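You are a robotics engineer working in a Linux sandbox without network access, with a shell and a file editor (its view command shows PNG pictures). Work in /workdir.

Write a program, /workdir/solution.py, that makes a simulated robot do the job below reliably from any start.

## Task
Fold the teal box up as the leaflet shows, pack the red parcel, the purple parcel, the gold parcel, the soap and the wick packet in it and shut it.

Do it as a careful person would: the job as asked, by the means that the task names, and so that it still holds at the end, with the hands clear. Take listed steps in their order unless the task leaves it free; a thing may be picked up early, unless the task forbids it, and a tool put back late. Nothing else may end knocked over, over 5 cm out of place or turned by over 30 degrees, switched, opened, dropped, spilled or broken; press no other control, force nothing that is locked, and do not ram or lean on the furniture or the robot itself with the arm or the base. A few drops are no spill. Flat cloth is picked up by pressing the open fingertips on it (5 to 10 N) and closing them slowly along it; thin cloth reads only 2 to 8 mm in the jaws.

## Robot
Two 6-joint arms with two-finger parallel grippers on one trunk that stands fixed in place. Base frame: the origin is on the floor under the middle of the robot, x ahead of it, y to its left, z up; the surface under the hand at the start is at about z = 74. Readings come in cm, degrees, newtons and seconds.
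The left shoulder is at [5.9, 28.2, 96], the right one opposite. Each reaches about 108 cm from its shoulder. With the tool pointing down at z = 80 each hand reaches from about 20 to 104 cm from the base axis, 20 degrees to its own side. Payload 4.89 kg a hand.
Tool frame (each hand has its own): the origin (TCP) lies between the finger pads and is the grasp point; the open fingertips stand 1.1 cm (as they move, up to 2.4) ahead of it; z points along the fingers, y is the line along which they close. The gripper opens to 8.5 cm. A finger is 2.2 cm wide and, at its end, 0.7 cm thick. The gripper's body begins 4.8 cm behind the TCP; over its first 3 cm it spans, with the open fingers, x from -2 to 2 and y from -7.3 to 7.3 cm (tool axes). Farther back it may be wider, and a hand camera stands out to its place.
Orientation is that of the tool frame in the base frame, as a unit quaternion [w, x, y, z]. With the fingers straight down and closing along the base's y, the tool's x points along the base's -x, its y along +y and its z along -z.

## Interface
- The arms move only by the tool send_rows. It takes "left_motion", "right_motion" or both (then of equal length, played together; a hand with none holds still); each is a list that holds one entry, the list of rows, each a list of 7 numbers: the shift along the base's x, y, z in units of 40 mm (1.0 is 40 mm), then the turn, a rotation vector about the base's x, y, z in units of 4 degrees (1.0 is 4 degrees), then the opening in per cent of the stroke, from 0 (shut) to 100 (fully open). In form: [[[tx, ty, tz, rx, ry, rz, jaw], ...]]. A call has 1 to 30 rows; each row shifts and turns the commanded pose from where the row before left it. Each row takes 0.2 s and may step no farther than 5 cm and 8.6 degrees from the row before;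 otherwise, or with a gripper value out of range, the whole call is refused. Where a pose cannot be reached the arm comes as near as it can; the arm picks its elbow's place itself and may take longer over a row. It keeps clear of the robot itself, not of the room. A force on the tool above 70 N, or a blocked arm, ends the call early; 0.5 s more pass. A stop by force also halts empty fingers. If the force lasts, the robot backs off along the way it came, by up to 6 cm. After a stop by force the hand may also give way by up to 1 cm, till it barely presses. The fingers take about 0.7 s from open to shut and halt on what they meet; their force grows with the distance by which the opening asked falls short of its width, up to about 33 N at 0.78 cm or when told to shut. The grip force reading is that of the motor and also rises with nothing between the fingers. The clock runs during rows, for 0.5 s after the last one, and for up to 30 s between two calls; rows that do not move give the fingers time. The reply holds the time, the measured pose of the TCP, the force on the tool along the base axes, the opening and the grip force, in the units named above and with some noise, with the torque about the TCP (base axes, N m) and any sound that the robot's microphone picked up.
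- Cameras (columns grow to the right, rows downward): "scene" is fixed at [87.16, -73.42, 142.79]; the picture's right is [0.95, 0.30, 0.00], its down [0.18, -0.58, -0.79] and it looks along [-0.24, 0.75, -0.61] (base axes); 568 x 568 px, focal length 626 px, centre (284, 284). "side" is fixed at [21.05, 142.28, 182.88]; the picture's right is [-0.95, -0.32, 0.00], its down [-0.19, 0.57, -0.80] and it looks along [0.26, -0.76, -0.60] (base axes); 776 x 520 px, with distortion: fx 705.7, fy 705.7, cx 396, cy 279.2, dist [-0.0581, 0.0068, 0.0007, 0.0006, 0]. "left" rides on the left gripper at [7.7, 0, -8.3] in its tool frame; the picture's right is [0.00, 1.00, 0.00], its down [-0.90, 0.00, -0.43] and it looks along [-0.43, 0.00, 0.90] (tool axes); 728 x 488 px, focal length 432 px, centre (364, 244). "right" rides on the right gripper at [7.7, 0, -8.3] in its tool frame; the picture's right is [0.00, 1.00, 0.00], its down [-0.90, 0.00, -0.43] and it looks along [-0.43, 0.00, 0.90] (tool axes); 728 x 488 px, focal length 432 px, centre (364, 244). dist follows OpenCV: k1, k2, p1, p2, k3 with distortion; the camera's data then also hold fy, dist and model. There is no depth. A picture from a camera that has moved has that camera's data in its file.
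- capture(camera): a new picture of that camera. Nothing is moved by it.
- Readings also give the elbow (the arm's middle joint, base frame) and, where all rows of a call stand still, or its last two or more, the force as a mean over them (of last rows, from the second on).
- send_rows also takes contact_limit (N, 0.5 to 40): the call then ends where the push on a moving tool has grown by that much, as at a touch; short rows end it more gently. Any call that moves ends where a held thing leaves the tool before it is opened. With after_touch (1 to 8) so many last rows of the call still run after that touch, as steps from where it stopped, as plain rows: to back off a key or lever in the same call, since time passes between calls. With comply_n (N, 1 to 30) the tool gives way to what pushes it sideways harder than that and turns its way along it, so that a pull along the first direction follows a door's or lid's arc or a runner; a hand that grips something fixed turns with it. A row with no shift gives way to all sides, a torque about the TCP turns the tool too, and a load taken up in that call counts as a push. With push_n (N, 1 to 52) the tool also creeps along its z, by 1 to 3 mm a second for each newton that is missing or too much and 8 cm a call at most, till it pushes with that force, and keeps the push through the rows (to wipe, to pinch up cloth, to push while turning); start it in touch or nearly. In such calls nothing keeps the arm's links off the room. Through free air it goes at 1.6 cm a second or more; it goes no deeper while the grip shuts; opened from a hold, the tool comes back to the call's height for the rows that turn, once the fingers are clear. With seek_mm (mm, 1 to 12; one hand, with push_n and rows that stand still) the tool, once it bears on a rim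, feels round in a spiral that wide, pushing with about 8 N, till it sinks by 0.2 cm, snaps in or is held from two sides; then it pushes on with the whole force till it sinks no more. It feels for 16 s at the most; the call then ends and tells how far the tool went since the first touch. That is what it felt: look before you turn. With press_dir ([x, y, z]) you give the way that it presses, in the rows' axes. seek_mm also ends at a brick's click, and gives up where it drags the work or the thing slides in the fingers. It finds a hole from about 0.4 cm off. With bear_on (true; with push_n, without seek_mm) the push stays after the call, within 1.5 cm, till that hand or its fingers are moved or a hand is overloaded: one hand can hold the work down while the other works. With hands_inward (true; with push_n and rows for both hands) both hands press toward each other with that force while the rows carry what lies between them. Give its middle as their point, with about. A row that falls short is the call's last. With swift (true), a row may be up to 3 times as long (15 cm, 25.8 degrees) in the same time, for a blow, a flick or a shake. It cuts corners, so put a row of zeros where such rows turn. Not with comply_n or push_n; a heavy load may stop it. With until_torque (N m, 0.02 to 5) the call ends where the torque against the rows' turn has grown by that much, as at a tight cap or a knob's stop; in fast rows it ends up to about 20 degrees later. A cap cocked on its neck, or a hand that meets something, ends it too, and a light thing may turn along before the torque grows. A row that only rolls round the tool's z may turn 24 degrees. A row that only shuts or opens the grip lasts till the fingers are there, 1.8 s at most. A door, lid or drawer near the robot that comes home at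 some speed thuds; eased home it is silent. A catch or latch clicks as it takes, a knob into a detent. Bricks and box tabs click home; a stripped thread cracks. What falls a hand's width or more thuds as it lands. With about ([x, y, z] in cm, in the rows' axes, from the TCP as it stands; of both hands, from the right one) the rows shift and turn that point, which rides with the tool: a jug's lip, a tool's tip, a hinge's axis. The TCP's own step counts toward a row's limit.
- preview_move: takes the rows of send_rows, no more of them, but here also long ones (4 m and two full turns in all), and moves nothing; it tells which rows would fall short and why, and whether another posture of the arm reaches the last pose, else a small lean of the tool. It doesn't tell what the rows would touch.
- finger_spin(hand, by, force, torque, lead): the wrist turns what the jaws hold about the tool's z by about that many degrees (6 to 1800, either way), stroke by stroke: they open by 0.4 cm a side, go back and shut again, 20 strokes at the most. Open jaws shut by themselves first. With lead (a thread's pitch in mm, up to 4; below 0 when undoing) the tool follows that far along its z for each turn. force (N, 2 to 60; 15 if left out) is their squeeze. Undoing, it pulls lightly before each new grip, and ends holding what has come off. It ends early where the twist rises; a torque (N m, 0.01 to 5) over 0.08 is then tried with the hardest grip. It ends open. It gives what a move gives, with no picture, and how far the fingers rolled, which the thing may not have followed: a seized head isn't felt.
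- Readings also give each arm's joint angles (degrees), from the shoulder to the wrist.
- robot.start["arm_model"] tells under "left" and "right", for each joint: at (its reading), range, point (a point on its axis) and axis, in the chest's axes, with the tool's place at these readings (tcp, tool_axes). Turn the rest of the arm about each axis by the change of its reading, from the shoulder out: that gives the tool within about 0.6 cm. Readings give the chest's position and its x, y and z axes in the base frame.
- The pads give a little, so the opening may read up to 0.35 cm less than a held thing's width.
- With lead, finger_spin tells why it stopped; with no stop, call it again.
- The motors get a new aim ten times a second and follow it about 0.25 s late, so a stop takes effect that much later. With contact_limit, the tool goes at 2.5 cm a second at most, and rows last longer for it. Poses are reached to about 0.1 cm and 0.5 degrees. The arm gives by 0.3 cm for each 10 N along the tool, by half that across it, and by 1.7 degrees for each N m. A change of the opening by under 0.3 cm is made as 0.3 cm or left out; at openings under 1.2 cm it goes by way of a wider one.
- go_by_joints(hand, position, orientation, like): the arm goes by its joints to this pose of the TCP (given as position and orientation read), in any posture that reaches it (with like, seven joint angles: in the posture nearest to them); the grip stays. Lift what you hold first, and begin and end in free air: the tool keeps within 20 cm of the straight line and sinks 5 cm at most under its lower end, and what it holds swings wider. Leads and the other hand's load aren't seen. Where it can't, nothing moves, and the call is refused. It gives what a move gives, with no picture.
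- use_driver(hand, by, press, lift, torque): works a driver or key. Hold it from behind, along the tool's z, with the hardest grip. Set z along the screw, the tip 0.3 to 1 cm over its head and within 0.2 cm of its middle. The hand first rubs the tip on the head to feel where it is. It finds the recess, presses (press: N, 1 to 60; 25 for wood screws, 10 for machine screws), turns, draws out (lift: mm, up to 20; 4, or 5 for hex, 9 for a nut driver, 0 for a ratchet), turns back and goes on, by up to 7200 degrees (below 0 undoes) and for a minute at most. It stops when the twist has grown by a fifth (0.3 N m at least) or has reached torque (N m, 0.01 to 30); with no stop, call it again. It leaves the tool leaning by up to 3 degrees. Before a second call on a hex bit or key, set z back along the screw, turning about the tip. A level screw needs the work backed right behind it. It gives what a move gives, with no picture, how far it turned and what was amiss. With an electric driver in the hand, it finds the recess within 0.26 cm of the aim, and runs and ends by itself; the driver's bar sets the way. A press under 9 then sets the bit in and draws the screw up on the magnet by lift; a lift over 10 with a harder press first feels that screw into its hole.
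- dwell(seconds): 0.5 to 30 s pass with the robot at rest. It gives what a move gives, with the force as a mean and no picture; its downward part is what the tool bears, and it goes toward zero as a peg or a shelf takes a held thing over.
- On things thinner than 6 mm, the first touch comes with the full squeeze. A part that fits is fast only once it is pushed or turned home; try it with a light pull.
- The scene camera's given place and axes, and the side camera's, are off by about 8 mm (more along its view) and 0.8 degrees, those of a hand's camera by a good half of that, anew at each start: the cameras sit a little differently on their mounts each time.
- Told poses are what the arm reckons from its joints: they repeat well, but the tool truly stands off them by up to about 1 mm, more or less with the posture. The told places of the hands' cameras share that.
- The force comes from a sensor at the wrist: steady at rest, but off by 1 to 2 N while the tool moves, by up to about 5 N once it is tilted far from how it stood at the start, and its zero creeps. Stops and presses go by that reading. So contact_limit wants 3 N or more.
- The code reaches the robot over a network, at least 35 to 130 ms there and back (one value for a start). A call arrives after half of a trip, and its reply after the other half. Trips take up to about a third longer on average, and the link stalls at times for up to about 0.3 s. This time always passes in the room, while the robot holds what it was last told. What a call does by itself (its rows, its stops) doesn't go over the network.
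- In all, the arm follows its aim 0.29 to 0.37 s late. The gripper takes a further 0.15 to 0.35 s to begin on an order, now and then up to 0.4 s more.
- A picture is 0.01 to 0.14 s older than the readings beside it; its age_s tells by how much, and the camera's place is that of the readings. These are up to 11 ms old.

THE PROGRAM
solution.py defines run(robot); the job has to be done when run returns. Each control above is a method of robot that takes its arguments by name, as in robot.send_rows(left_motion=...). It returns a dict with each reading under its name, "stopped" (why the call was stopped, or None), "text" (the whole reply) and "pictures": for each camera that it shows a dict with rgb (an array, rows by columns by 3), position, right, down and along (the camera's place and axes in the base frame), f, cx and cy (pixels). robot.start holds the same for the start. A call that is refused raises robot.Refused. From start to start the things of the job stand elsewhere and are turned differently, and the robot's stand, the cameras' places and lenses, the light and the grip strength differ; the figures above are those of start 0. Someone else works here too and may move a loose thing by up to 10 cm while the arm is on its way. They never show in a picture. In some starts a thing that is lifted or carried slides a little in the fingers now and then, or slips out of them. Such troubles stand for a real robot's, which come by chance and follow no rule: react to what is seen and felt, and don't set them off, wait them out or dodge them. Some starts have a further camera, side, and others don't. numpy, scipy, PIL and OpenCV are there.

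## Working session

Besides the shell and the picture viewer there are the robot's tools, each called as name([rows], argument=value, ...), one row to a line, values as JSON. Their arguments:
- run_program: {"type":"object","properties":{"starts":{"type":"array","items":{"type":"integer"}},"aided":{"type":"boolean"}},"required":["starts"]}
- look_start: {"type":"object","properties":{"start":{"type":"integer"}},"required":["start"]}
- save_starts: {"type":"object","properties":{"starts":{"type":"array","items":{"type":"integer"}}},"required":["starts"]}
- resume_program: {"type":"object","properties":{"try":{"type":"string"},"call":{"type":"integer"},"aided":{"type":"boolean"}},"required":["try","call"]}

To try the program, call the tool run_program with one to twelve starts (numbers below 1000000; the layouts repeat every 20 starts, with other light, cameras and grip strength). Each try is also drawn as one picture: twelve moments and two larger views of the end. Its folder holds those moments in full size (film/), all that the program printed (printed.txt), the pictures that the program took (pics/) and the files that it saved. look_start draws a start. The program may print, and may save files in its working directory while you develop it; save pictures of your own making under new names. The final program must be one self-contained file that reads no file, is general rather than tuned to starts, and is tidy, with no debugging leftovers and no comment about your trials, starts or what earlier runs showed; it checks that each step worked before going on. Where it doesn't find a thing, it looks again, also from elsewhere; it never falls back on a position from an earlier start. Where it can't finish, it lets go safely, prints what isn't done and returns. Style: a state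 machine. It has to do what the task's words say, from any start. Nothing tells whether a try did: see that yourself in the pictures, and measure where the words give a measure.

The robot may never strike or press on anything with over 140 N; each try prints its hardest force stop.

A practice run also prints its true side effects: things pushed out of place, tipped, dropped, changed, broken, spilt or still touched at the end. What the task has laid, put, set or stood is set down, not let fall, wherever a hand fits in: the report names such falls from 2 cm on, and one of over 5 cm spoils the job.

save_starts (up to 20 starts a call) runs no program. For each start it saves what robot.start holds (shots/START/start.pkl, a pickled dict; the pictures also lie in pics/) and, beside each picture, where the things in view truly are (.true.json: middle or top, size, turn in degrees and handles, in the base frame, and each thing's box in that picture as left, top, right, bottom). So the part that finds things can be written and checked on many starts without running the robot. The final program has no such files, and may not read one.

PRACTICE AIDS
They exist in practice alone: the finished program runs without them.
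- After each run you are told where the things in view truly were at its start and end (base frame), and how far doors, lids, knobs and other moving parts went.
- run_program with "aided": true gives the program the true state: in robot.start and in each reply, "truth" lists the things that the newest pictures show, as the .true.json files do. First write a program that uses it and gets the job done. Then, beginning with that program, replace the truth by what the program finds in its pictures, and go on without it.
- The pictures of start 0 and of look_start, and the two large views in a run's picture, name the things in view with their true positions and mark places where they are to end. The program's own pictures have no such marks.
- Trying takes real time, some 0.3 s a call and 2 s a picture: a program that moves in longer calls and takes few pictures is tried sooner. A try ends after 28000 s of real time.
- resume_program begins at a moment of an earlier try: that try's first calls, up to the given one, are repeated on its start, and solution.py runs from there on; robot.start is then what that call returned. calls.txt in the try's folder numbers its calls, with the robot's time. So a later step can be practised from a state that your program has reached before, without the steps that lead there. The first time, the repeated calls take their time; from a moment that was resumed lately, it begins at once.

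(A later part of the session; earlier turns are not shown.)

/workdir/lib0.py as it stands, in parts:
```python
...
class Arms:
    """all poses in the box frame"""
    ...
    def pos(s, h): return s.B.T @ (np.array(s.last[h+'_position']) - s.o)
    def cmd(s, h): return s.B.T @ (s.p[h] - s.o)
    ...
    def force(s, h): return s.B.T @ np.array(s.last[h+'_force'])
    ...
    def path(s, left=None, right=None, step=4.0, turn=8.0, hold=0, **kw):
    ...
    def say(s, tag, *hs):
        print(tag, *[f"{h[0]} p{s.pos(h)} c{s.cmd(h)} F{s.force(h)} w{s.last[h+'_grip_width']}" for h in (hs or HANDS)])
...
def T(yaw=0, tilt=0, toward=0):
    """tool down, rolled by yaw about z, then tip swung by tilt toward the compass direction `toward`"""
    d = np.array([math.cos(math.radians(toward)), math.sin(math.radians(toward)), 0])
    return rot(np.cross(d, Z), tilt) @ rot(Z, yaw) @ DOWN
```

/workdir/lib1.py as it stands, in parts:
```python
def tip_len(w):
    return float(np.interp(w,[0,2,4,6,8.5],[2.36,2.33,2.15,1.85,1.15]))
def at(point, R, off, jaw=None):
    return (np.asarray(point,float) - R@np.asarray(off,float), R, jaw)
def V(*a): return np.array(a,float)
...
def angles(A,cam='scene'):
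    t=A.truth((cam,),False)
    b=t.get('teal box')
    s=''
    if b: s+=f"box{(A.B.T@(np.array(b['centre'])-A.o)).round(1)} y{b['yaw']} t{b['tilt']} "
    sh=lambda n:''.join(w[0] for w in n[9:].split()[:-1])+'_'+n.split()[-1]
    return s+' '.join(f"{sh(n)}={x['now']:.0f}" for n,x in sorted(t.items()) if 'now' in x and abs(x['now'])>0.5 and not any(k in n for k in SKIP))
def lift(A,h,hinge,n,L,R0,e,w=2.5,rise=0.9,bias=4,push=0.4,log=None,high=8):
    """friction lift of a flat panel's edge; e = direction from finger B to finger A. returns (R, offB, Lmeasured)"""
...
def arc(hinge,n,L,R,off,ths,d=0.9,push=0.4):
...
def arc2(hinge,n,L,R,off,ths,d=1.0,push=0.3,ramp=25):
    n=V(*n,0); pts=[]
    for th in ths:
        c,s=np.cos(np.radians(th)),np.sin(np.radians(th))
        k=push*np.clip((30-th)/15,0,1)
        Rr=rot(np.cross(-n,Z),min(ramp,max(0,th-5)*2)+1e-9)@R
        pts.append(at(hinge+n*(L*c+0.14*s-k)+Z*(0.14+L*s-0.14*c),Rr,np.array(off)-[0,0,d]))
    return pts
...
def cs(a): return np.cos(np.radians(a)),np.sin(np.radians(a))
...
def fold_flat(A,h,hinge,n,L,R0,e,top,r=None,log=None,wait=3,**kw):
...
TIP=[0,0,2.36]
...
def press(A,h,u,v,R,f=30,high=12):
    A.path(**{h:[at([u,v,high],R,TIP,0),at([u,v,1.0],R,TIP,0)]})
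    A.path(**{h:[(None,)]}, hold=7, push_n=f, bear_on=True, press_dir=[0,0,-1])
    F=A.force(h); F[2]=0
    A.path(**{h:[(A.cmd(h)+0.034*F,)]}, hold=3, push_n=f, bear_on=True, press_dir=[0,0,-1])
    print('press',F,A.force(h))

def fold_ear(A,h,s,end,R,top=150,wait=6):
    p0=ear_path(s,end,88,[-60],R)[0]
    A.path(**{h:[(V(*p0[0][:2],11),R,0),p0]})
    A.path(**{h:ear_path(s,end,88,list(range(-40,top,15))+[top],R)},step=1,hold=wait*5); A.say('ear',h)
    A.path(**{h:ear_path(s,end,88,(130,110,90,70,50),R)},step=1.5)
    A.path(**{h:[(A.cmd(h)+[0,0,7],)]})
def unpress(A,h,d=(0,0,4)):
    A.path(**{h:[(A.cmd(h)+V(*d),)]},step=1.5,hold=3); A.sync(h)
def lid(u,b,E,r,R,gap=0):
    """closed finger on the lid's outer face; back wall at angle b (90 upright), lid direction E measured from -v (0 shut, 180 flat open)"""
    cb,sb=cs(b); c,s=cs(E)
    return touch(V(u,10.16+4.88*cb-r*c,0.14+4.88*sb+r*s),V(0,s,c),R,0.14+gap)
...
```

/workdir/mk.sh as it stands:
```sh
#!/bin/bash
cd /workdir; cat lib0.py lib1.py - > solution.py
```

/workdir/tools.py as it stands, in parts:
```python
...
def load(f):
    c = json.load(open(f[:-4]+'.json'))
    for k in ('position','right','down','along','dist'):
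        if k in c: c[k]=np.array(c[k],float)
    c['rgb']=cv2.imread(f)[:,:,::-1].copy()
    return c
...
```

```bash
cd /workdir
./mk.sh <<'E'
SKIP=('front','inner','top','side')
def run(robot):
    A = Arms(robot, [64.7,-3.8,74.], 1.2)
    def log(tag,cam='scene'): print(tag,A.pos('left'),A.force('left'),A.force('right'),angles(A,cam))
    unpress(A,'right',(0,0,10))
    RR=T(90,15,90)
    A.path(right=[at([0,-10.9,12],RR,TIP,0),at([0,-10.9,6],RR,TIP,0)])
    A.path(right=[(None,)], hold=7, push_n=25, bear_on=True, press_dir=[0,0,-1]); A.say('hold','right')
    R,o,Lm,H=lift(A,'left',(0,10.16),(0,1),24.25,T(-90),(1,0),push=0.3,high=9)
    A.path(left=arc2(H,(0,1),Lm-0.1,R,o,(4,6,8,11,14,17,20,25,30,40,50),d=1.5),step=0.9); log('50')
    R=T(-90,10,-90)
    A.path(left=[lid(0,b,E,r,R) for b,E,r in ((50,118,17.5),(70,98,16),(85,82,15),(90,70,14))],step=1.2,hold=2); log('70')
    for E in (50,30,20,12,6,0,-2):
        A.path(left=[lid(0,90,E,14,R)],step=0.6,hold=2); log(E)
    A.path(left=[lid(0,90,0,14,R,g) for g in (1,)],step=0.4,hold=2); log('up1')
    A.path(left=[lid(0,90,0,14,R,g) for g in (6,)],step=0.8,hold=2); log('up6')
E
```

```text
(no output)
```

resume_program(try="023_start1", call=149, aided=true)

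```text
start 1: the program ran to its end; ended at 402 s after 29 calls; force stops 1, the hardest at 70 N; side effects: gift pack roll is still touched; gift pack lid is still touched; picture: runs/025_start1/film.png
truly, at the start (base frame, cm): teal box middle [65.1, -3.3, 74.1], turned 1.0 degrees; red parcel middle [58.5, -38.3, 75.7], turned -74.0 degrees; teal box inside top [65.1, -3.1, 74.3], turned 1.0 degrees; purple parcel middle [76.4, -32.8, 75.7], turned -113.0 degrees; gold parcel middle [68.7, 54.3, 75.7], turned -157.0 degrees; soap middle [87.5, -40.4, 75.5], turned 32.0 degrees; wick packet middle [83.3, 38.5, 75.5], turned 47.0 degrees; teal box inner wall middle [65.5, -21.4, 74.1], turned to 0.0 degrees (shut 90.0, open 0.0); teal box left front ear middle [50.8, -16.4, 74.1], turned to 0.0 degrees (shut 90.0, open 0.0); teal box wall top middle [65.5, -18.7, 74.1], turned to -0.0 degrees (shut 90.0, open 0.0); teal box front wall middle [65.4, -15.9, 74.1], turned to -0.0 degrees (shut 90.0, open 0.0); teal box lid middle [64.5, 21.5, 74.1], turned to 0.0 degrees (shut 90.0, open 0.0); teal box left lid wing middle [50.8, 21.5, 74.1], turned to 0.0 degrees (shut 90.0, open 0.0); teal box lid flap middle [64.2, 33.1, 74.1], turned to 0.0 degrees (shut 90.0, open 0.0); teal box back wall middle [64.8, 9.4, 74.1], turned to -0.0 degrees (shut 90.0, open 0.0); teal box left back ear middle [50.2, 9.0, 74.1], turned to 0.0 degrees (shut 90.0, open 0.0)
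truly, at the end (base frame, cm): teal box middle [65.8, -4.3, 74.1], turned 0.0 degrees; red parcel middle [58.5, -38.3, 75.7], turned -74.0 degrees; purple parcel middle [76.4, -32.8, 75.7], turned -113.0 degrees; gold parcel middle [68.7, 54.3, 75.7], turned -157.0 degrees; soap middle [87.5, -40.4, 75.5], turned 32.0 degrees; wick packet middle [83.3, 38.5, 75.5], turned 47.0 degrees; teal box wall top middle [65.8, -14.0, 79.0], turned to 94.0 degrees (shut 90.0, open 0.0); teal box front wall middle [65.8, -14.4, 76.6], turned to 90.4 degrees (shut 90.0, open 0.0); teal box lid flap middle [65.8, -11.8, 84.6], turned to 102.6 degrees (shut 90.0, open 0.0); teal box inner wall middle [65.8, -13.7, 76.6], turned to 85.1 degrees (shut 90.0, open 0.0); teal box lid middle [65.8, -2.6, 82.8], turned to 71.7 degrees (shut 90.0, open 0.0); teal box left lid wing middle [54.5, -3.6, 81.2], turned to 102.4 degrees (shut 90.0, open 0.0); teal box right lid wing middle [77.1, -3.7, 81.2], turned to 101.7 degrees (shut 90.0, open 0.0); teal box left side middle [53.6, -4.3, 76.6], turned to 89.9 degrees (shut 90.0, open 0.0); teal box back wall middle [65.8, 6.1, 76.6], turned to 85.1 degrees (shut 90.0, open 0.0); teal box right side middle [77.9, -4.3, 76.6], turned to 89.9 degrees (shut 90.0, open 0.0)
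truly, parts that move: teal box inner wall turns from 90 (shut) to 0 (open) degrees: 0 at the start, 0 to 85.1 on the way, 85.1 at the end; teal box left front ear turns from 90 (shut) to 0 (open) degrees: 0 at the start, 0 to 0 on the way, 0 at the end; teal box wall top turns from 90 (shut) to 0 (open) degrees: -0 at the start, -0 to 94.1 on the way, 94 at the end; teal box front wall turns from 90 (shut) to 0 (open) degrees: -0 at the start, -0 to 90.4 on the way, 90.4 at the end; teal box lid turns from 90 (shut) to 0 (open) degrees: 0 at the start, 0 to 91.3 on the way, 71.7 at the end; teal box left lid wing turns from 90 (shut) to 0 (open) degrees: 0 at the start, 0 to 102.6 on the way, 102.4 at the end; teal box lid flap turns from 90 (shut) to 0 (open) degrees: 0 at the start, 0 to 103 on the way, 102.6 at the end; teal box back wall turns from 90 (shut) to 0 (open) degrees: -0 at the start, -0.3 to 90.8 on the way, 85.1 at the end
hold r p[  0.06 -11.57   7.3 ] c[  0.06 -11.57   7.3 ] F[-6.83 -1.16 24.  ] w0.0
50 [-0.28 27.26 19.19] [ 0.12  0.8  -0.1 ] [-3.69 -4.22 25.4 ] box[ 1.  -0.5  0.3] y0.0 t1 b_wall=37 lb_ear=96 ll_wing=102 _lid=14 l_flap=103 rb_ear=98 rl_wing=102
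70 [-0.03  6.91 21.06] [-0.08  1.1   0.5 ] [-2.87 -3.14 25.6 ] box[ 1.1 -0.5  0.1] y0.0 t0 b_wall=91 lb_ear=96 ll_wing=102 _lid=17 l_flap=103 rb_ear=98 rl_wing=102
50 [-0.05  2.32 18.72] [0.24 2.1  0.7 ] [-2.97 -3.54 25.2 ] box[ 1.1 -0.5  0.2] y0.0 t0 b_wall=91 lb_ear=97 ll_wing=102 _lid=38 l_flap=103 rb_ear=98 rl_wing=102
30 [-0.04 -1.23 15.05] [-0.28  0.81  1.  ] [-2.66 -2.84 25.2 ] box[ 1.1 -0.5  0.1] y0.0 t0 b_wall=91 lb_ear=97 ll_wing=102 _lid=58 l_flap=103 rb_ear=98 rl_wing=102
20 [-0.04 -2.4  12.71] [0.21 0.7  1.3 ] [-2.56 -3.05 24.9 ] box[ 1.1 -0.5  0.1] y0.0 t0 b_wall=91 lb_ear=97 ll_wing=102 _lid=68 l_flap=103 rb_ear=98 rl_wing=102
12 [-0.04 -3.02 10.67] [-0.59  0.31  1.3 ] [-2.66 -2.84 24.9 ] box[ 1.1 -0.5  0.1] y0.0 t0 b_wall=91 lb_ear=97 ll_wing=102 _lid=76 l_flap=103 rb_ear=98 rl_wing=102
6 [-0.13 -3.24  9.24] [0.01 0.4  1.1 ] [-2.66 -2.94 25.1 ] box[ 1.1 -0.5  0.1] y0.0 t0 b_wall=91 lb_ear=97 ll_wing=102 _lid=83 l_flap=103 rb_ear=98 rl_wing=102
0 [-0.08 -3.31  7.85] [-0.6  -0.19  1.3 ] [-2.46 -2.85 24.9 ] box[ 1.1 -0.5  0.1] y0.0 t0 b_wall=91 lb_ear=96 ll_wing=102 _lid=89 l_flap=103 rl_wing=102
-2 [-0.08 -3.38  7.44] [-0.19  0.3   0.9 ] [-2.56 -2.95 25.2 ] box[ 1.1 -0.5  0.1] y0.0 t0 b_wall=91 lb_ear=96 ll_wing=102 _lid=91 l_flap=103 rl_wing=102
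up1 [-0.09 -3.36  8.87] [0.2 0.2 1. ] [-2.36 -2.95 25.  ] box[ 1.1 -0.5  0.1] y0.0 t0 b_wall=90 lb_ear=96 ll_wing=102 _lid=85 l_flap=103 rb_ear=98 rl_wing=102
up6 [-0.05 -3.34 13.87] [-0.1  0.2  0.5] [-2.56 -2.85 24.9 ] box[ 1.1 -0.5  0.1] y0.0 t0 b_wall=85 lb_ear=92 ll_wing=102 _lid=72 l_flap=103 rb_ear=92 rl_wing=102
```

```bash
cd /workdir
cat runs/021_start1/printed.txt | cut -c1-200 | grep -v '^left\|^right' | head -30; sed -n 76,92p runs/021_start1/calls.txt | tr '\n' ';'; cat kin.py | head -60
```

```text
   >> ['heard: click, click']
seat [ -0.03 -22.01  16.07] [-0.31 -0.39  0.  ] [-3.5  -8.27  7.27] [-1.51  2.95 11.7 ] box[0.  0.  0.2] y2.0 t0 b_wall=-1 f_wall=90 i_wall=98 lb_ear=-28 lf_ear=90 l_side=90 rf_ear=90 r_side=89 w_top=
time_s: 172.6
chest position: [-0.04, 0.01, 95.99]
chest axes: [[1.0, 0.0, 0.0003], [0.0, 1.0, -0.0001], [-0.0003, 0.0001, 1.0]]
heard: click, click dict_keys(['stopped', 'text', 'time_s', 'left_position', 'left_orientation', 'left_force', 'left_mean force', 'left_wrist_torque', 'left_grip_width', 'left_grip_force', 'left_joint
seated [ -0.   -22.02  16.04] [-0.41 -0.29 -0.4 ] [-0.03 13.99 16.04] [-0.19  0.31  0.2 ] box[-0.  -0.1  0.2] y2.0 t0 f_wall=90 i_wall=98 lb_ear=-28 lf_ear=90 l_side=90 rb_ear=-13 rf_ear=90 w_top=81
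press [-3.93 -0.78  0.  ] [-2.01 -0.14 29.5 ]
ear l p[-8.47  7.38  4.76] c[-8.36  7.37  4.76] F[0.21 0.39 0.4 ] w0.0
ear [ 0.1  -4.03  3.02] [-1.14  2.04 29.5 ] [-10.45  14.    10.92] [-0.3   0.01 -0.2 ] box[ 0.1 -0.1  0.2] y2.0 t0 f_wall=89 i_wall=84 lb_ear=82 lf_ear=90 l_side=90 rf_ear=90 r_side=90 w_top=95
ear l p[8.22 7.39 4.8 ] c[8.36 7.37 4.76] F[-0.69  0.42 -0.2 ] w0.0
ear [ 0.1  -4.03  3.01] [-0.94  1.93 29.4 ] [10.05 13.98 10.84] [-0.29  0.41 -0.1 ] box[ 0.1 -0.1  0.2] y2.0 t0 f_wall=89 i_wall=84 lf_ear=90 l_side=90 rb_ear=79 rf_ear=90 r_side=90 w_top=95
press [-8.66 -5.03  0.  ] [-0.01  2.8  29.3 ]
over [-0.18 18.99  2.44] [-3.15  1.8  30.3 ] [ 9.24 26.98  3.33] [1.71 0.45 3.2 ] box[-0.  -0.2  0.2] y2.0 t0 i_wall=84 lb_ear=82 l_side=90 rb_ear=79 rl_wing=170 r_side=90
STOP stopped in row 6 (left hand): the held thing left the tool; the commanded pose is now the measured one [-0.3, 0.0, -0.1] [-3.3, 1.7, 30.1]
free [-0.18 18.99  2.44] [-3.25  1.6  30.1 ] [14.86 27.01 11.04] [-0.39  0.21 -0.2 ] box[-0.  -0.2  0.2] y2.0 t0 i_wall=84 lb_ear=82 l_side=90 rb_ear=79 rl_wing=102 r_side=90
over [ 0.03 18.97  2.45] [ 2.31  0.13 29.4 ] [-9.35 27.05  3.21] [-2.8  -0.01  3.5 ] box[ 0.1 -0.2  0.2] y2.0 t0 i_wall=84 lb_ear=82 ll_wing=172 l_side=90 rb_ear=79 rl_wing=102 r_side=90
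STOP stopped in row 8 (left hand): the held thing left the tool; the commanded pose is now the measured one [-0.1, 0.4, 0.3] [1.9, 0.1, 29.7]
free [ 0.03 18.97  2.45] [ 2.09 -0.27 29.4 ] [-14.75  26.99  11.18] [-0.29  0.31  0.2 ] box[ 0.1 -0.2  0.2] y2.0 t0 i_wall=84 lb_ear=82 ll_wing=103 l_side=90 rb_ear=79 rl_wing=102 r_side=90
over [ 0.1  18.66  2.44] [ 2.39 -6.58 29.3 ] [ 0.01 31.87  3.18] [-0.96  4.33  5.6 ] box[-0.2 -0.5  0.2] y1.0 t0 i_wall=84 lb_ear=82 ll_wing=103 l_side=90 l_flap=172 rb_ear=78 rl_wing=102 r_side=90
STOP stopped in row 4 (left hand): the held thing left the tool; the commanded pose is now the measured one [0.1, 1.0, 0.3] [2.8, -6.0, 28.8]
free [ 0.1  18.67  2.44] [ 2.49 -6.58 29.3 ] [ 0.03 37.21 11.12] [-0.49  0.22 -0.4 ] box[-0.2 -0.5  0.2] y1.0 t0 i_wall=84 lb_ear=82 ll_wing=103 l_side=90 l_flap=103 rb_ear=78 rl_wing=102 r_side=90
all [ 0.1  18.67  2.44] [ 2.49 -6.58 29.3 ] [ 0.03 37.21 11.12] [-0.49  0.22 -0.4 ] box[-0.2 -0.5  0.2] y1.0 t0 i_wall=84 lb_ear=82 ll_wing=103 l_side=90 l_flap=103 rb_ear=78 rl_wing=102 r_side=90
76 169.5 s send_rows;77 172.6 s send_rows;78 172.6 s capture;79 176.3 s send_rows;80 176.4 s capture;81 180.3 s send_rows;82 182.6 s send_rows;83 184.1 s send_rows;84 186.1 s send_rows;85 192.8 s send_rows;86 195.7 s send_rows;87 198.0 s send_rows;88 199.0 s send_rows;89 199.1 s capture;90 201.6 s send_rows;91 208.2 s send_rows;92 211.1 s send_rows;import numpy as np, pickle, json, glob
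from scipy.spatial.transform import Rotation as Rot
M = pickle.load(open('/workdir/shots/0/start.pkl','rb'))['arm_model']
IDX=[0,1,3,4,5,6]
class Arm:
    def __init__(s,h):
        m=M[h]; s.q0=np.radians(np.array(m['at'])[IDX]); s.P=np.array(m['point'])[IDX]+[0,0,96]; s.A=np.array(m['axis'])[IDX]
        s.A/=np.linalg.norm(s.A,axis=1)[:,None]
        s.t=np.array(m['tcp'])+[0,0,96]; s.R=np.array(m['tool_axes']).T; s.rng=np.radians(np.array(m['range'])[IDX])
    def fk(s,q):
        R=np.eye(3); t=np.zeros(3); P=[];A=[];F=[]
        for i in range(6):
            P.append(R@s.P[i]+t); A.append(R@s.A[i])
            Q=Rot.from_rotvec(A[-1]*(q[i]-s.q0[i])).as_matrix()
            R=Q@R; t=Q@(t-P[-1])+P[-1]; F.append((R,t))
        p=R@s.t+t; P=np.array(P);A=np.array(A)
        J=np.vstack([np.cross(A,p-P).T,A.T])
        return p,R@s.R,J,P,A
    def ik(s,p,R,q=None,it=60):
        q=s.q0.copy() if q is None else q.copy()
        for _ in range(it):
            p1,R1,J,_,_=s.fk(q)
            e=np.r_[p-p1,20*Rot.from_matrix(R@R1.T).as_rotvec()]
            if np.linalg.norm(e)<0.01: break
            J=J.copy(); J[3:]*=20
            d=np.linalg.solve(J.T@J+1.0*np.eye(6),J.T@e); d*=min(1,0.25/abs(d).max())
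            q=np.clip(q+d,s.rng[:,0],s.rng[:,1])
        return q,np.linalg.norm(e)
ARM={h:Arm(h) for h in ('left','right')}
def layouts():
    out=[]
    for s in range(20):
        T={}
        for f in glob.glob(f'/workdir/shots/{s}/pics/*.true.json'):
            for t in json.load(open(f))['things']: T[t['name']]=t
        out.append(T)
    return out
```

```bash
cd /workdir; cat >> lib1.py <<'E'
def unit(v): v=np.asarray(v,float); return v/np.linalg.norm(v)
def finger(w,side):
    tl=tip_len(w)
    return np.array([[x,side*(w/2+y),tl] for x in (-1.1,1.1) for y in (0,.7)])
def lidframe(b,E):
    cb,sb=cs(b); c,s=cs(E)
    return V(0,10.16+4.88*cb,0.14+4.88*sb),V(0,-c,s),V(0,s,c)
def vR(E,du=5.5,dn=3.0,pref=(0.3,-0.15,-1)):
    _,xh,nh=lidframe(90,E); y=unit(du*X+dn*nh); z=unit(pref); z=unit(z-y*(z@y))
    R=np.c_[np.cross(y,z),y,z]
    return R if R[1,0]>0 else R@np.diag([-1.,-1,1])
def straddle(b,E,xA,uB,R,w,gap=0):
    H,xh,nh=lidframe(b,E); sA=np.sign(R[0,1])
    FA=finger(w,sA)@R.T; FB=finger(w,-sA)@R.T
    n=0.14+gap-(FA@nh).min(); u=uB-FB[:,0].max(); x=xA-(FA@xh).mean()
    return (H+nh*n+X*u+xh*x,R,w/8.5*100)
E
./mk.sh <<'E'
SKIP=('front','inner','top')
def run(robot):
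    A = Arms(robot, [65.1,-3.3,74.], 1.8)
    def log(tag,cam='scene'): print(tag,A.pos('left'),A.force('left'),angles(A,cam))
    for s in (-1,1):
        fold_ear(A,'left',s,1,T(0),top=165,wait=7)
    unpress(A,'right',(0,0,10))
    A.path(left=[([17,32,14],)])
    A.path(right=[at([0,20,14],T(0,25,90),TIP)])
    press(A,'right',0,20,T(0,25,90))
    fold_flat(A,'left',(11.84,27),(1,0),4.05,T(0),(0,-1),172,r=2.6,wait=6,rise=0.8)
    fold_flat(A,'left',(0,34.3),(0,1),4.1,T(-90),(1,0),175,r=2.6,wait=8,rise=0.8)
    log('flap')
    hinge=(-11.84,27); n=(-1,0)
    R,o,Lm,H=lift(A,'left',hinge,n,4.05,T(0),(0,-1),rise=0.8)
    pts=arc(H,n,Lm,R,o,(15,20,25,30,35,40,50))
    for th in (60,70,80,90):
        c,s=cs(th); pts.append(at(V(*hinge,0.14)+V(*n,0)*(4.05*c+0.14*s+1.1)+Z*(4.05*s-1.3),T(0),TIP,0))
    A.path(left=pts,step=0.7,hold=2); log('w90')
    A.path(left=[(A.cmd('left')+[-3,0,0],),(A.cmd('left')+[-3,0,8],)],step=1.2); log('wfree')
    unpress(A,'right',(0,0,11))
    A.path(right=[at([0,0,14],T(90,15,90),TIP)])
    press(A,'right',0,0,T(90,15,90),f=30)
    R,o,Lm,H=lift(A,'left',(0,10.16),(0,1),24.25,T(-90),(1,0),push=0.3,high=9)
    A.path(left=arc2(H,(0,1),Lm-0.1,R,o,(4,6,8,11,14,17,20,25,30,40,50),d=1.5),step=0.9); log('50')
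    R=T(-90,10,-90)
    A.path(left=[lid(0,b,E,r,R) for b,E,r in ((50,118,17.5),(70,98,16.5),(85,82,16),(90,75,16))],step=1.2,hold=40); log('75')
    A.path(left=[lid(0,b,E,r,R) for b,E,r in ((80,90,16.5),(65,105,17),(50,120,17.5),(40,135,17.5))],step=1.5,hold=2); log('back')
    unpress(A,'right',(0,0,10)); log('free')
    RR=T(90,15,90)
    A.path(right=[at([0,-10.9,12],RR,TIP,0),at([0,-10.9,6],RR,TIP,0)])
    A.path(right=[(None,)], hold=7, push_n=25, bear_on=True, press_dir=[0,0,-1])
    F=A.force('right'); F[2]=0
    A.path(right=[(A.cmd('right')+0.034*F,)], hold=3, push_n=25, bear_on=True, press_dir=[0,0,-1]); A.say('hold','right'); log('held')
E
python3 - <<'E'
exec(open('/workdir/lib0.py').read()); exec(open('/workdir/lib1.py').read())
for E in (70,55,40):
    R=vR(E); print(R, straddle(90,E,15,-11.7,R,6.3))
    p=straddle(90,E,15,-11.7,R,6.3)[0]; H,xh,nh=lidframe(90,E); sA=np.sign(R[0,1])
    for s in (sA,-sA):
        F=finger(6.3,s)@R.T+p-H; print(np.c_[F[:,0],F@xh,F@nh].round(1).tolist())
E
```

```text
[[-0.4   0.88  0.26]
 [ 0.88  0.45 -0.16]
 [-0.25  0.16 -0.95]] (array([-9.83,  4.78, 20.61]), array([[-0.4 ,  0.88,  0.26],
       [ 0.88,  0.45, -0.16],
       [-0.25,  0.16, -0.95]]), 74.11764705882354)
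[[-6.2, 15.6, 0.1], [-5.6, 15.6, 0.5], [-7.1, 14.4, 1.8], [-6.4, 14.4, 2.1]]
[[-11.7, 15.6, -2.9], [-12.3, 15.6, -3.2], [-12.6, 14.4, -1.2], [-13.2, 14.4, -1.6]]
[[-0.33  0.88  0.34]
 [ 0.91  0.39 -0.12]
 [-0.24  0.27 -0.93]] (array([-9.91,  1.19, 18.55]), array([[-0.33,  0.88,  0.34],
       [ 0.91,  0.39, -0.12],
       [-0.24,  0.27, -0.93]]), 74.11764705882354)
[[-6.2, 15.8, 0.1], [-5.6, 15.8, 0.5], [-6.9, 14.2, 1.5], [-6.3, 14.2, 1.8]]
[[-11.7, 15.8, -2.9], [-12.3, 15.8, -3.2], [-12.4, 14.2, -1.5], [-13.0, 14.2, -1.9]]
[[-0.24  0.88  0.41]
 [ 0.95  0.31 -0.1 ]
 [-0.21  0.37 -0.91]] (array([-9.93, -1.72, 15.59]), array([[-0.24,  0.88,  0.41],
       [ 0.95,  0.31, -0.1 ],
       [-0.21,  0.37, -0.91]]), 74.11764705882354)
[[-6.2, 15.9, 0.1], [-5.6, 15.9, 0.5], [-6.7, 14.1, 1.1], [-6.1, 14.1, 1.5]]
[[-11.7, 15.9, -2.9], [-12.3, 15.9, -3.2], [-12.2, 14.1, -1.9], [-12.8, 14.1, -2.2]]
```

resume_program(try="021_start1", call=83, aided=true)

```text
start 1: the program ran to its end; ended at 364 s after 67 calls; force stops 0; side effects: gift pack roll is still touched; gift pack lid is still touched; picture: runs/026_start1/film.png
truly, at the start (base frame, cm): teal box middle [65.1, -3.3, 74.1], turned 1.0 degrees; red parcel middle [58.5, -38.3, 75.7], turned -74.0 degrees; teal box inside top [65.1, -3.1, 74.3], turned 1.0 degrees; purple parcel middle [76.4, -32.8, 75.7], turned -113.0 degrees; gold parcel middle [68.7, 54.3, 75.7], turned -157.0 degrees; soap middle [87.5, -40.4, 75.5], turned 32.0 degrees; wick packet middle [83.3, 38.5, 75.5], turned 47.0 degrees; teal box inner wall middle [65.5, -21.4, 74.1], turned to 0.0 degrees (shut 90.0, open 0.0); teal box left front ear middle [50.8, -16.4, 74.1], turned to 0.0 degrees (shut 90.0, open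 0.0); teal box wall top middle [65.5, -18.7, 74.1], turned to -0.0 degrees (shut 90.0, open 0.0); teal box front wall middle [65.4, -15.9, 74.1], turned to -0.0 degrees (shut 90.0, open 0.0); teal box lid middle [64.5, 21.5, 74.1], turned to 0.0 degrees (shut 90.0, open 0.0); teal box left lid wing middle [50.8, 21.5, 74.1], turned to 0.0 degrees (shut 90.0, open 0.0); teal box lid flap middle [64.2, 33.1, 74.1], turned to 0.0 degrees (shut 90.0, open 0.0); teal box back wall middle [64.8, 9.4, 74.1], turned to -0.0 degrees (shut 90.0, open 0.0); teal box left back ear middle [50.2, 9.0, 74.1], turned to 0.0 degrees (shut 90.0, open 0.0)
truly, at the end (base frame, cm): teal box middle [64.2, -3.8, 74.1], turned -1.0 degrees; red parcel middle [58.5, -38.3, 75.7], turned -74.0 degrees; teal box inside top [64.2, -3.7, 74.3], turned -1.0 degrees; purple parcel middle [76.4, -32.8, 75.7], turned -113.0 degrees; gold parcel middle [68.7, 54.3, 75.7], turned -157.0 degrees; soap middle [87.5, -40.4, 75.5], turned 32.0 degrees; wick packet middle [83.3, 38.5, 75.5], turned 47.0 degrees; teal box wall top middle [64.0, -13.7, 79.0], turned to 94.7 degrees (shut 90.0, open 0.0); teal box lid flap middle [64.7, 21.6, 92.4], turned to 103.0 degrees (shut 90.0, open 0.0); teal box front wall middle [64.0, -14.0, 76.6], turned to 89.5 degrees (shut 90.0, open 0.0); teal box inner wall middle [64.0, -13.3, 76.6], turned to 84.4 degrees (shut 90.0, open 0.0); teal box lid middle [64.6, 16.6, 84.5], turned to 0.5 degrees (shut 90.0, open 0.0); teal box right lid wing middle [75.9, 15.2, 86.1], turned to 101.7 degrees (shut 90.0, open 0.0); teal box right side middle [76.3, -4.1, 76.6], turned to 89.8 degrees (shut 90.0, open 0.0); teal box left lid wing middle [51.3, 16.3, 85.5],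 turned to 34.2 degrees (shut 90.0, open 0.0); teal box left side middle [52.0, -3.6, 76.6], turned to 89.9 degrees (shut 90.0, open 0.0)
truly, parts that move: teal box inner wall turns from 90 (shut) to 0 (open) degrees: 0 at the start, 0 to 101 on the way, 84.4 at the end; teal box left front ear turns from 90 (shut) to 0 (open) degrees: 0 at the start, 0 to 89.6 on the way, 89.6 at the end; teal box wall top turns from 90 (shut) to 0 (open) degrees: -0 at the start, -0 to 95 on the way, 94.7 at the end; teal box front wall turns from 90 (shut) to 0 (open) degrees: -0 at the start, -0 to 89.6 on the way, 89.5 at the end; teal box lid turns from 90 (shut) to 0 (open) degrees: 0 at the start, -0.1 to 14.6 on the way, 0.5 at the end; teal box left lid wing turns from 90 (shut) to 0 (open) degrees: 0 at the start, 0 to 71.4 on the way, 34.2 at the end; teal box lid flap turns from 90 (shut) to 0 (open) degrees: 0 at the start, 0 to 172 on the way, 103 at the end; teal box back wall turns from 90 (shut) to 0 (open) degrees: -0 at the start, -0.6 to 90.7 on the way, 45.1 at the end
ear l p[-9.7   6.1   4.76] c[-9.68  6.1   4.76] F[0.51 0.38 0.3 ] w0.0
ear l p[9.68 6.08 4.7 ] c[9.68 6.1  4.76] F[-0.69  0.32  0.1 ] w0.0
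press [-9.07 -5.22  0.  ] [ 0.18  2.6  29.5 ]
STOP stopped in row 5 (left hand): the held thing left the tool; the commanded pose is now the measured one [0.2, 0.4, 0.2] [-3.1, 2.0, 30.3]
STOP stopped in row 4 (left hand): the held thing left the tool; the commanded pose is now the measured one [-0.3, 0.6, 0.3] [-1.2, -6.2, 30.5]
flap [-0.04 37.26 11.09] [-0.59  0.32  0.  ] box[-0.2 -0.5  0.2] y1.0 t0 lb_ear=99 l_side=90 l_flap=103 rb_ear=96 rl_wing=102 r_side=90
w90 [-13.31  27.09   5.25] [-6.72 -0.49  3.3 ] box[-0.6 -0.3  0.2] y-1.0 t0 lb_ear=99 ll_wing=71 l_side=90 l_flap=103 rb_ear=96 rl_wing=102 r_side=90
STOP stopped in row 4 (left hand): the held thing left the tool; the commanded pose is now the measured one [-0.4, 0.2, 0.3] [8.9, 0.8, 29.8]
wfree [-16.13  26.94  13.24] [-0.49  0.42 -0.2 ] box[-0.6 -0.3  0.2] y-1.0 t0 lb_ear=99 ll_wing=34 l_side=90 l_flap=103 rb_ear=96 rl_wing=102 r_side=90
press [-9.28 -2.51  0.  ] [-1.57  1.05 30.7 ]
50 [-0.41 27.18 19.03] [-0.66  1.22 -0.2 ] box[-0.9 -0.5  0.1] y-1.0 t0 b_wall=38 l_side=90 _lid=15 l_flap=103 rb_ear=96 r_side=90
75 [-0.11  7.61 23.1 ] [-0.46  1.32  0.  ] box[-0.9 -0.5  0.1] y-1.0 t0 b_wall=91 l_side=90 _lid=12 l_flap=103 rb_ear=96 r_side=90
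back [-0.01 27.82 16.9 ] [-0.5   0.02  0.3 ] box[-0.9 -0.5  0.1] y-1.0 t0 b_wall=45 l_side=90 _lid=1 l_flap=103 rb_ear=96 r_side=90
free [ 0.04 27.81 16.85] [-0.1 -0.1  0.3] box[-0.9 -0.5  0.1] y-1.0 t0 b_wall=45 l_side=90 l_flap=103 rl_wing=102 r_side=90
hold r p[  0.03 -11.54   7.37] c[  0.03 -11.54   7.37] F[-2.02 -0.64 24.  ] w0.0
held [ 0.   27.82 16.89] [-0.18  0.61  0.  ] box[-0.9 -0.5  0.1] y-1.0 t0 ll_wing=34 l_side=90 l_flap=103 rl_wing=102 r_side=90
```

```bash
cd /workdir
tail -3 runs/026_start1/calls.txt
./mk.sh <<'E'
SKIP=('front','inner','top','ear')
def run(robot):
    A = Arms(robot, [64.2,-3.8,74.], -1.0)
    def log(tag,cam='scene'): print(tag,A.pos('left'),A.force('left'),angles(A,cam))
    A.path(left=[(A.cmd('left')+[0,7,0],)]); log('clear')
    w=6.0; R=vR(65,dn=2.2)
    A.path(left=[straddle(40,142,17.5,-16.3,R,w,2)])
    A.path(left=[straddle(b,E,x,-16.3,R,w) for b,E,x in ((45,133,17.5),(55,118,17),(70,98,16),(85,80,15),(90,68,15))],step=1.2,hold=2); log('68')
    for u in (-15,-14,-13,-12.3,-11.7):
        A.path(left=[straddle(90,68,15,u,R,w)],step=0.4,hold=1); log(u)
    for E in (60,52,45,38):
        A.path(left=[straddle(90,E,15,-11.7,vR(E,dn=2.2),w)],step=0.5,hold=1); log(E)
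    A.path(left=[straddle(90,34,15,-13.5,vR(38,dn=2.2),w)],step=0.5,hold=1); log('out')
    R=T(-90,10,-90)
    A.path(left=[straddle(90,34,14.5,-13.5,R,w),straddle(90,32,14,-6,R,0),lid(0,90,30,14,R)],step=0.7,hold=1); log('mid')
    for E in (20,10,0,-2):
        A.path(left=[lid(0,90,E,14,R)],step=0.6,hold=2); log(E)
    A.path(left=[lid(0,90,0,14,R,g) for g in (1,)],step=0.4,hold=2); log('up1')
    A.path(left=[lid(0,90,0,14,R,g) for g in (9,)],step=0.8,hold=2); log('up6')
    unpress(A,'right',(0,-2,8)); robot.dwell(seconds=10); log('end')
E
```

```text
148 362.1 s send_rows
149 363.6 s send_rows
150 363.6 s capture
```

resume_program(try="026_start1", call=150, aided=true)

```text
start 1: the program ran to its end; ended at 421 s after 42 calls; force stops 0; side effects: gift pack lid is still touched; picture: runs/027_start1/film.png
truly, at the start (base frame, cm): teal box middle [65.1, -3.3, 74.1], turned 1.0 degrees; red parcel middle [58.5, -38.3, 75.7], turned -74.0 degrees; teal box inside top [65.1, -3.1, 74.3], turned 1.0 degrees; purple parcel middle [76.4, -32.8, 75.7], turned -113.0 degrees; gold parcel middle [68.7, 54.3, 75.7], turned -157.0 degrees; soap middle [87.5, -40.4, 75.5], turned 32.0 degrees; wick packet middle [83.3, 38.5, 75.5], turned 47.0 degrees; teal box inner wall middle [65.5, -21.4, 74.1], turned to 0.0 degrees (shut 90.0, open 0.0); teal box left front ear middle [50.8, -16.4, 74.1], turned to 0.0 degrees (shut 90.0, open 0.0); teal box wall top middle [65.5, -18.7, 74.1], turned to -0.0 degrees (shut 90.0, open 0.0); teal box front wall middle [65.4, -15.9, 74.1], turned to -0.0 degrees (shut 90.0, open 0.0); teal box lid middle [64.5, 21.5, 74.1], turned to 0.0 degrees (shut 90.0, open 0.0); teal box left lid wing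 middle [50.8, 21.5, 74.1], turned to 0.0 degrees (shut 90.0, open 0.0); teal box lid flap middle [64.2, 33.1, 74.1], turned to 0.0 degrees (shut 90.0, open 0.0); teal box back wall middle [64.8, 9.4, 74.1], turned to -0.0 degrees (shut 90.0, open 0.0); teal box left back ear middle [50.2, 9.0, 74.1], turned to 0.0 degrees (shut 90.0, open 0.0)
truly, at the end (base frame, cm): teal box middle [64.5, -3.6, 74.1], turned -2.0 degrees; red parcel middle [58.5, -38.3, 75.7], turned -74.0 degrees; teal box inside top [64.5, -3.4, 74.3], turned -2.0 degrees; purple parcel middle [76.4, -32.8, 75.7], turned -113.0 degrees; gold parcel middle [68.7, 54.3, 75.7], turned -157.0 degrees; soap middle [87.5, -40.4, 75.5], turned 32.0 degrees; wick packet middle [83.3, 38.5, 75.5], turned 47.0 degrees; teal box lid flap middle [64.2, -10.2, 86.8], turned to 102.6 degrees (shut 90.0, open 0.0); teal box lid middle [64.6, -1.3, 83.9], turned to 66.3 degrees (shut 90.0, open 0.0); teal box wall top middle [64.1, -13.5, 79.1], turned to 81.1 degrees (shut 90.0, open 0.0); teal box front wall middle [64.1, -13.8, 76.6], turned to 89.5 degrees (shut 90.0, open 0.0); teal box inner wall middle [64.1, -13.1, 76.8], turned to 97.9 degrees (shut 90.0, open 0.0); teal box right lid wing middle [75.8, -2.9, 82.4], turned to 101.6 degrees (shut 90.0, open 0.0); teal box left lid wing middle [51.0, -1.0, 84.2], turned to -4.2 degrees (shut 90.0, open 0.0); teal box left side middle [52.3, -3.2, 76.6], turned to 89.0 degrees (shut 90.0, open 0.0); teal box right side middle [76.6, -4.1, 76.6], turned to 90.1 degrees (shut 90.0, open 0.0)
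truly, parts that move: teal box inner wall turns from 90 (shut) to 0 (open) degrees: 0 at the start, 0 to 98 on the way, 97.9 at the end; teal box left front ear turns from 90 (shut) to 0 (open) degrees: 0 at the start, 0 to 0 on the way, 0 at the end; teal box wall top turns from 90 (shut) to 0 (open) degrees: -0 at the start, -0 to 95 on the way, 81.1 at the end; teal box front wall turns from 90 (shut) to 0 (open) degrees: -0 at the start, -0 to 89.5 on the way, 89.5 at the end; teal box lid turns from 90 (shut) to 0 (open) degrees: 0 at the start, -0.6 to 88.9 on the way, 66.3 at the end; teal box left lid wing turns from 90 (shut) to 0 (open) degrees: 0 at the start, -18.2 to 71.4 on the way, -4.2 at the end; teal box lid flap turns from 90 (shut) to 0 (open) degrees: 0 at the start, 0 to 172 on the way, 102.6 at the end; teal box back wall turns from 90 (shut) to 0 (open) degrees: -0 at the start, -0.6 to 91.1 on the way, 83.5 at the end
0 l_flap=103 rl_wing=102 r_side=90
-15 [-13.05   4.74  20.58] [-1.61  0.77  0.8 ] box[-0.1 -0.1  0.2] y0.0 t1 ll_wing=34 l_side=90 _lid=20 l_flap=103 rl_wing=102 r_side=90
-14 [-12.07   4.67  20.64] [-3.02  1.25  0.6 ] box[-0.1 -0.1  0.2] y0.0 t1 ll_wing=43 l_side=90 _lid=20 l_flap=103 rl_wing=102 r_side=90
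-13 [-11.22   4.68  20.58] [-5.72  1.1   0.4 ] box[-0.1 -0.1  0.2] y-1.0 t0 ll_wing=54 l_side=90 _lid=21 l_flap=103 rl_wing=102 r_side=90
-12.3 [-10.6    4.65  20.62] [-7.62  0.97  1.2 ] box[0.2 0.1 0.4] y-2.0 t1 ll_wing=61 l_side=90 _lid=21 l_flap=103 rl_wing=102 r_side=90
-11.7 [-10.02   4.64  20.68] [-8.02  0.86  1.7 ] box[0.5 0.3 0.5] y-3.0 t2 ll_wing=67 l_side=90 _lid=22 l_flap=103 rl_wing=102 r_side=90
60 [-9.98  2.71 19.72] [-6.63  1.68  1.3 ] box[0.6 0.3 0.7] y-3.0 t3 ll_wing=68 l_side=90 _lid=29 l_flap=103 rl_wing=102 r_side=90
52 [-9.99  0.89 18.43] [-7.34  1.97  1.1 ] box[0.6 0.2 0.8] y-4.0 t4 ll_wing=69 l_side=90 _lid=37 l_flap=103 rl_wing=102 r_side=90
45 [-10.02  -0.42  17.76] [-9.96  9.03 14.1 ] box[0.7 0.2 1.2] y-4.0 t6 ll_wing=68 l_side=90 _lid=42 l_flap=103 rl_wing=102 r_side=90
38 [-10.18  -1.49  17.67] [-18.48  21.48  42.4 ] box[0.7 0.1 1.7] y-3.0 t9 ll_wing=64 l_side=89 _lid=42 l_flap=103 rl_wing=102 r_side=90
out [-11.37  -2.14  16.42] [-2.31 17.86 32.1 ] box[0.5 0.2 1.5] y-2.0 t8 ll_wing=49 l_side=88 _lid=46 l_flap=103 rl_wing=109 r_side=90
mid [-0.09 -1.29 14.85] [-1.11  0.58  1.1 ] box[0.4 0.2 0.4] y-2.0 t2 b_wall=91 ll_wing=26 l_side=89 _lid=60 l_flap=103 rl_wing=102 r_side=90
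20 [-0.03 -2.47 12.55] [0.29 0.81 1.6 ] box[0.3 0.2 0.4] y-2.0 t2 b_wall=91 ll_wing=14 l_side=89 _lid=70 l_flap=103 rl_wing=102 r_side=90
10 [-0.06 -3.2  10.02] [0.07 1.6  2.5 ] box[0.3 0.2 0.3] y-2.0 t1 b_wall=91 l_side=89 _lid=80 l_flap=103 rl_wing=102 r_side=90
0 [-0.05 -3.42  7.93] [-0.05  2.8   5.3 ] box[0.3 0.2 0.2] y-2.0 t0 b_wall=91 ll_wing=-17 l_side=89 _lid=88 l_flap=103 rl_wing=102 r_side=90
-2 [-0.05 -3.46  7.79] [0.78 1.41 6.8 ] box[0.3 0.2 0.1] y-2.0 t0 b_wall=91 ll_wing=-18 l_side=89 _lid=89 l_flap=103 rl_wing=102 r_side=90
up1 [-0.07 -3.42  8.7 ] [0.4  0.21 1.3 ] box[0.3 0.2 0.2] y-2.0 t0 b_wall=91 ll_wing=-12 l_side=89 _lid=86 l_flap=103 rl_wing=102 r_side=90
up6 [-0.02 -3.46 16.7 ] [-0.41  0.29  0.6 ] box[0.3 0.2 0.3] y-2.0 t1 b_wall=84 ll_wing=-4 l_side=89 _lid=66 l_flap=103 rl_wing=102 r_side=90
end [-0.01 -3.47 16.69] [-0.21  0.3   0.4 ] box[0.3 0.2 0.1] y-2.0 t0 b_wall=84 ll_wing=-4 l_side=89 _lid=66 l_flap=103 rl_wing=102 r_side=90
```

```bash
cd /workdir
python3 - <<'E'
import json
for t in json.load(open('/workdir/shots/1/pics/000_scene.true.json'))['things']:
    if 'teal box ' not in t['name']: print(t)
E
./mk.sh <<'E'
SKIP=('front','inner','top','ear')
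def run(robot):
    A = Arms(robot, [64.2,-3.8,74.], -1.0)
    A.path(left=[(A.cmd('left')+[0,7,0],),(A.cmd('left')+[0,7,12],)])
    unpress(A,'right',(0,-2,8))
    items=[('right',(58.5,-38.3),-74,(-7,2.8),5,3.4),('right',(76.4,-32.8),-113,(0,2.8),5,3.4),('left',(68.7,54.3),-157,(7,2.8),5,3.4),
           ('right',(87.5,-40.4),32+90,(4.5,-5.2),6.5,3),('left',(83.3,38.5),47+90,(-4.5,-5.2),6.5,3)]
    for h,c,yaw,goal,w,H in items:
        p=A.B.T@(V(*c,74)-A.o); yaw=(yaw+1+90)%180-90
        R=T(yaw); jaw=min(100,(w+2.2)/8.5*100); tl=tip_len(w)
        z=H-1.6+tl; high=28 if h=='left' else 14
        A.path(**{h:[(V(*A.cmd(h)[:2],high),),(p+Z*high,R,jaw),(p+Z*z,)]},hold=2)
        A.path(**{h:[(None,None,0)]},hold=4)
        A.path(**{h:[(p+Z*high,)]},hold=6); A.say('lifted',h); print(A.last.get(h+'_mean force'),A.last[h+'_grip_force'])
        R=T(90) if h=='right' else T(90 if yaw>0 else -90)
        g=V(*goal,0)
        A.path(**{h:[(g+Z*high,R),(g+Z*(z+1.2),)]})
        A.path(**{h:[(g+Z*(z-0.3),)]},contact_limit=4); A.say('down',h)
        A.path(**{h:[(None,None,(w+0.6)/8.5*100)]},hold=3); print(A.last.get(h+'_mean force'))
        A.path(**{h:[(g+Z*high,),(V(0,-30 if h=='right' else 35,high),T(0))]})
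    print(angles(A))
    robot.capture(camera='side')
E
```

```text
{'name': 'teal box', 'centre': [65.1, -3.3, 74.1], 'size': [24.3, 20.3, 0.3], 'yaw': 1.0, 'tilt': 0, 'foot_top_z': [74.0, 74.3], 'box': [215, 199, 362, 267]}
{'name': 'red parcel', 'centre': [58.5, -38.3, 75.7], 'size': [10.1, 5.0, 3.4], 'yaw': -74.0, 'tilt': 0, 'foot_top_z': [74.0, 77.4], 'box': [320, 121, 353, 155]}
{'name': 'purple parcel', 'centre': [76.4, -32.8, 75.7], 'size': [10.1, 5.0, 3.4], 'yaw': -113.0, 'tilt': 0, 'foot_top_z': [74.0, 77.4], 'box': [228, 128, 272, 164]}
{'name': 'gold parcel', 'centre': [68.7, 54.3, 75.7], 'size': [10.1, 5.0, 3.4], 'yaw': -157.0, 'tilt': 0, 'foot_top_z': [74.0, 77.4], 'box': [166, 467, 265, 541]}
{'name': 'soap', 'centre': [87.5, -40.4, 75.5], 'size': [6.5, 4.0, 3.0], 'yaw': 32.0, 'tilt': 0, 'foot_top_z': [74.0, 77.0], 'box': [188, 117, 223, 141]}
{'name': 'wick packet', 'centre': [83.3, 38.5, 75.5], 'size': [6.5, 4.0, 3.0], 'yaw': 47.0, 'tilt': 0, 'foot_top_z': [74.0, 77.0], 'box': [95, 363, 157, 419]}
```

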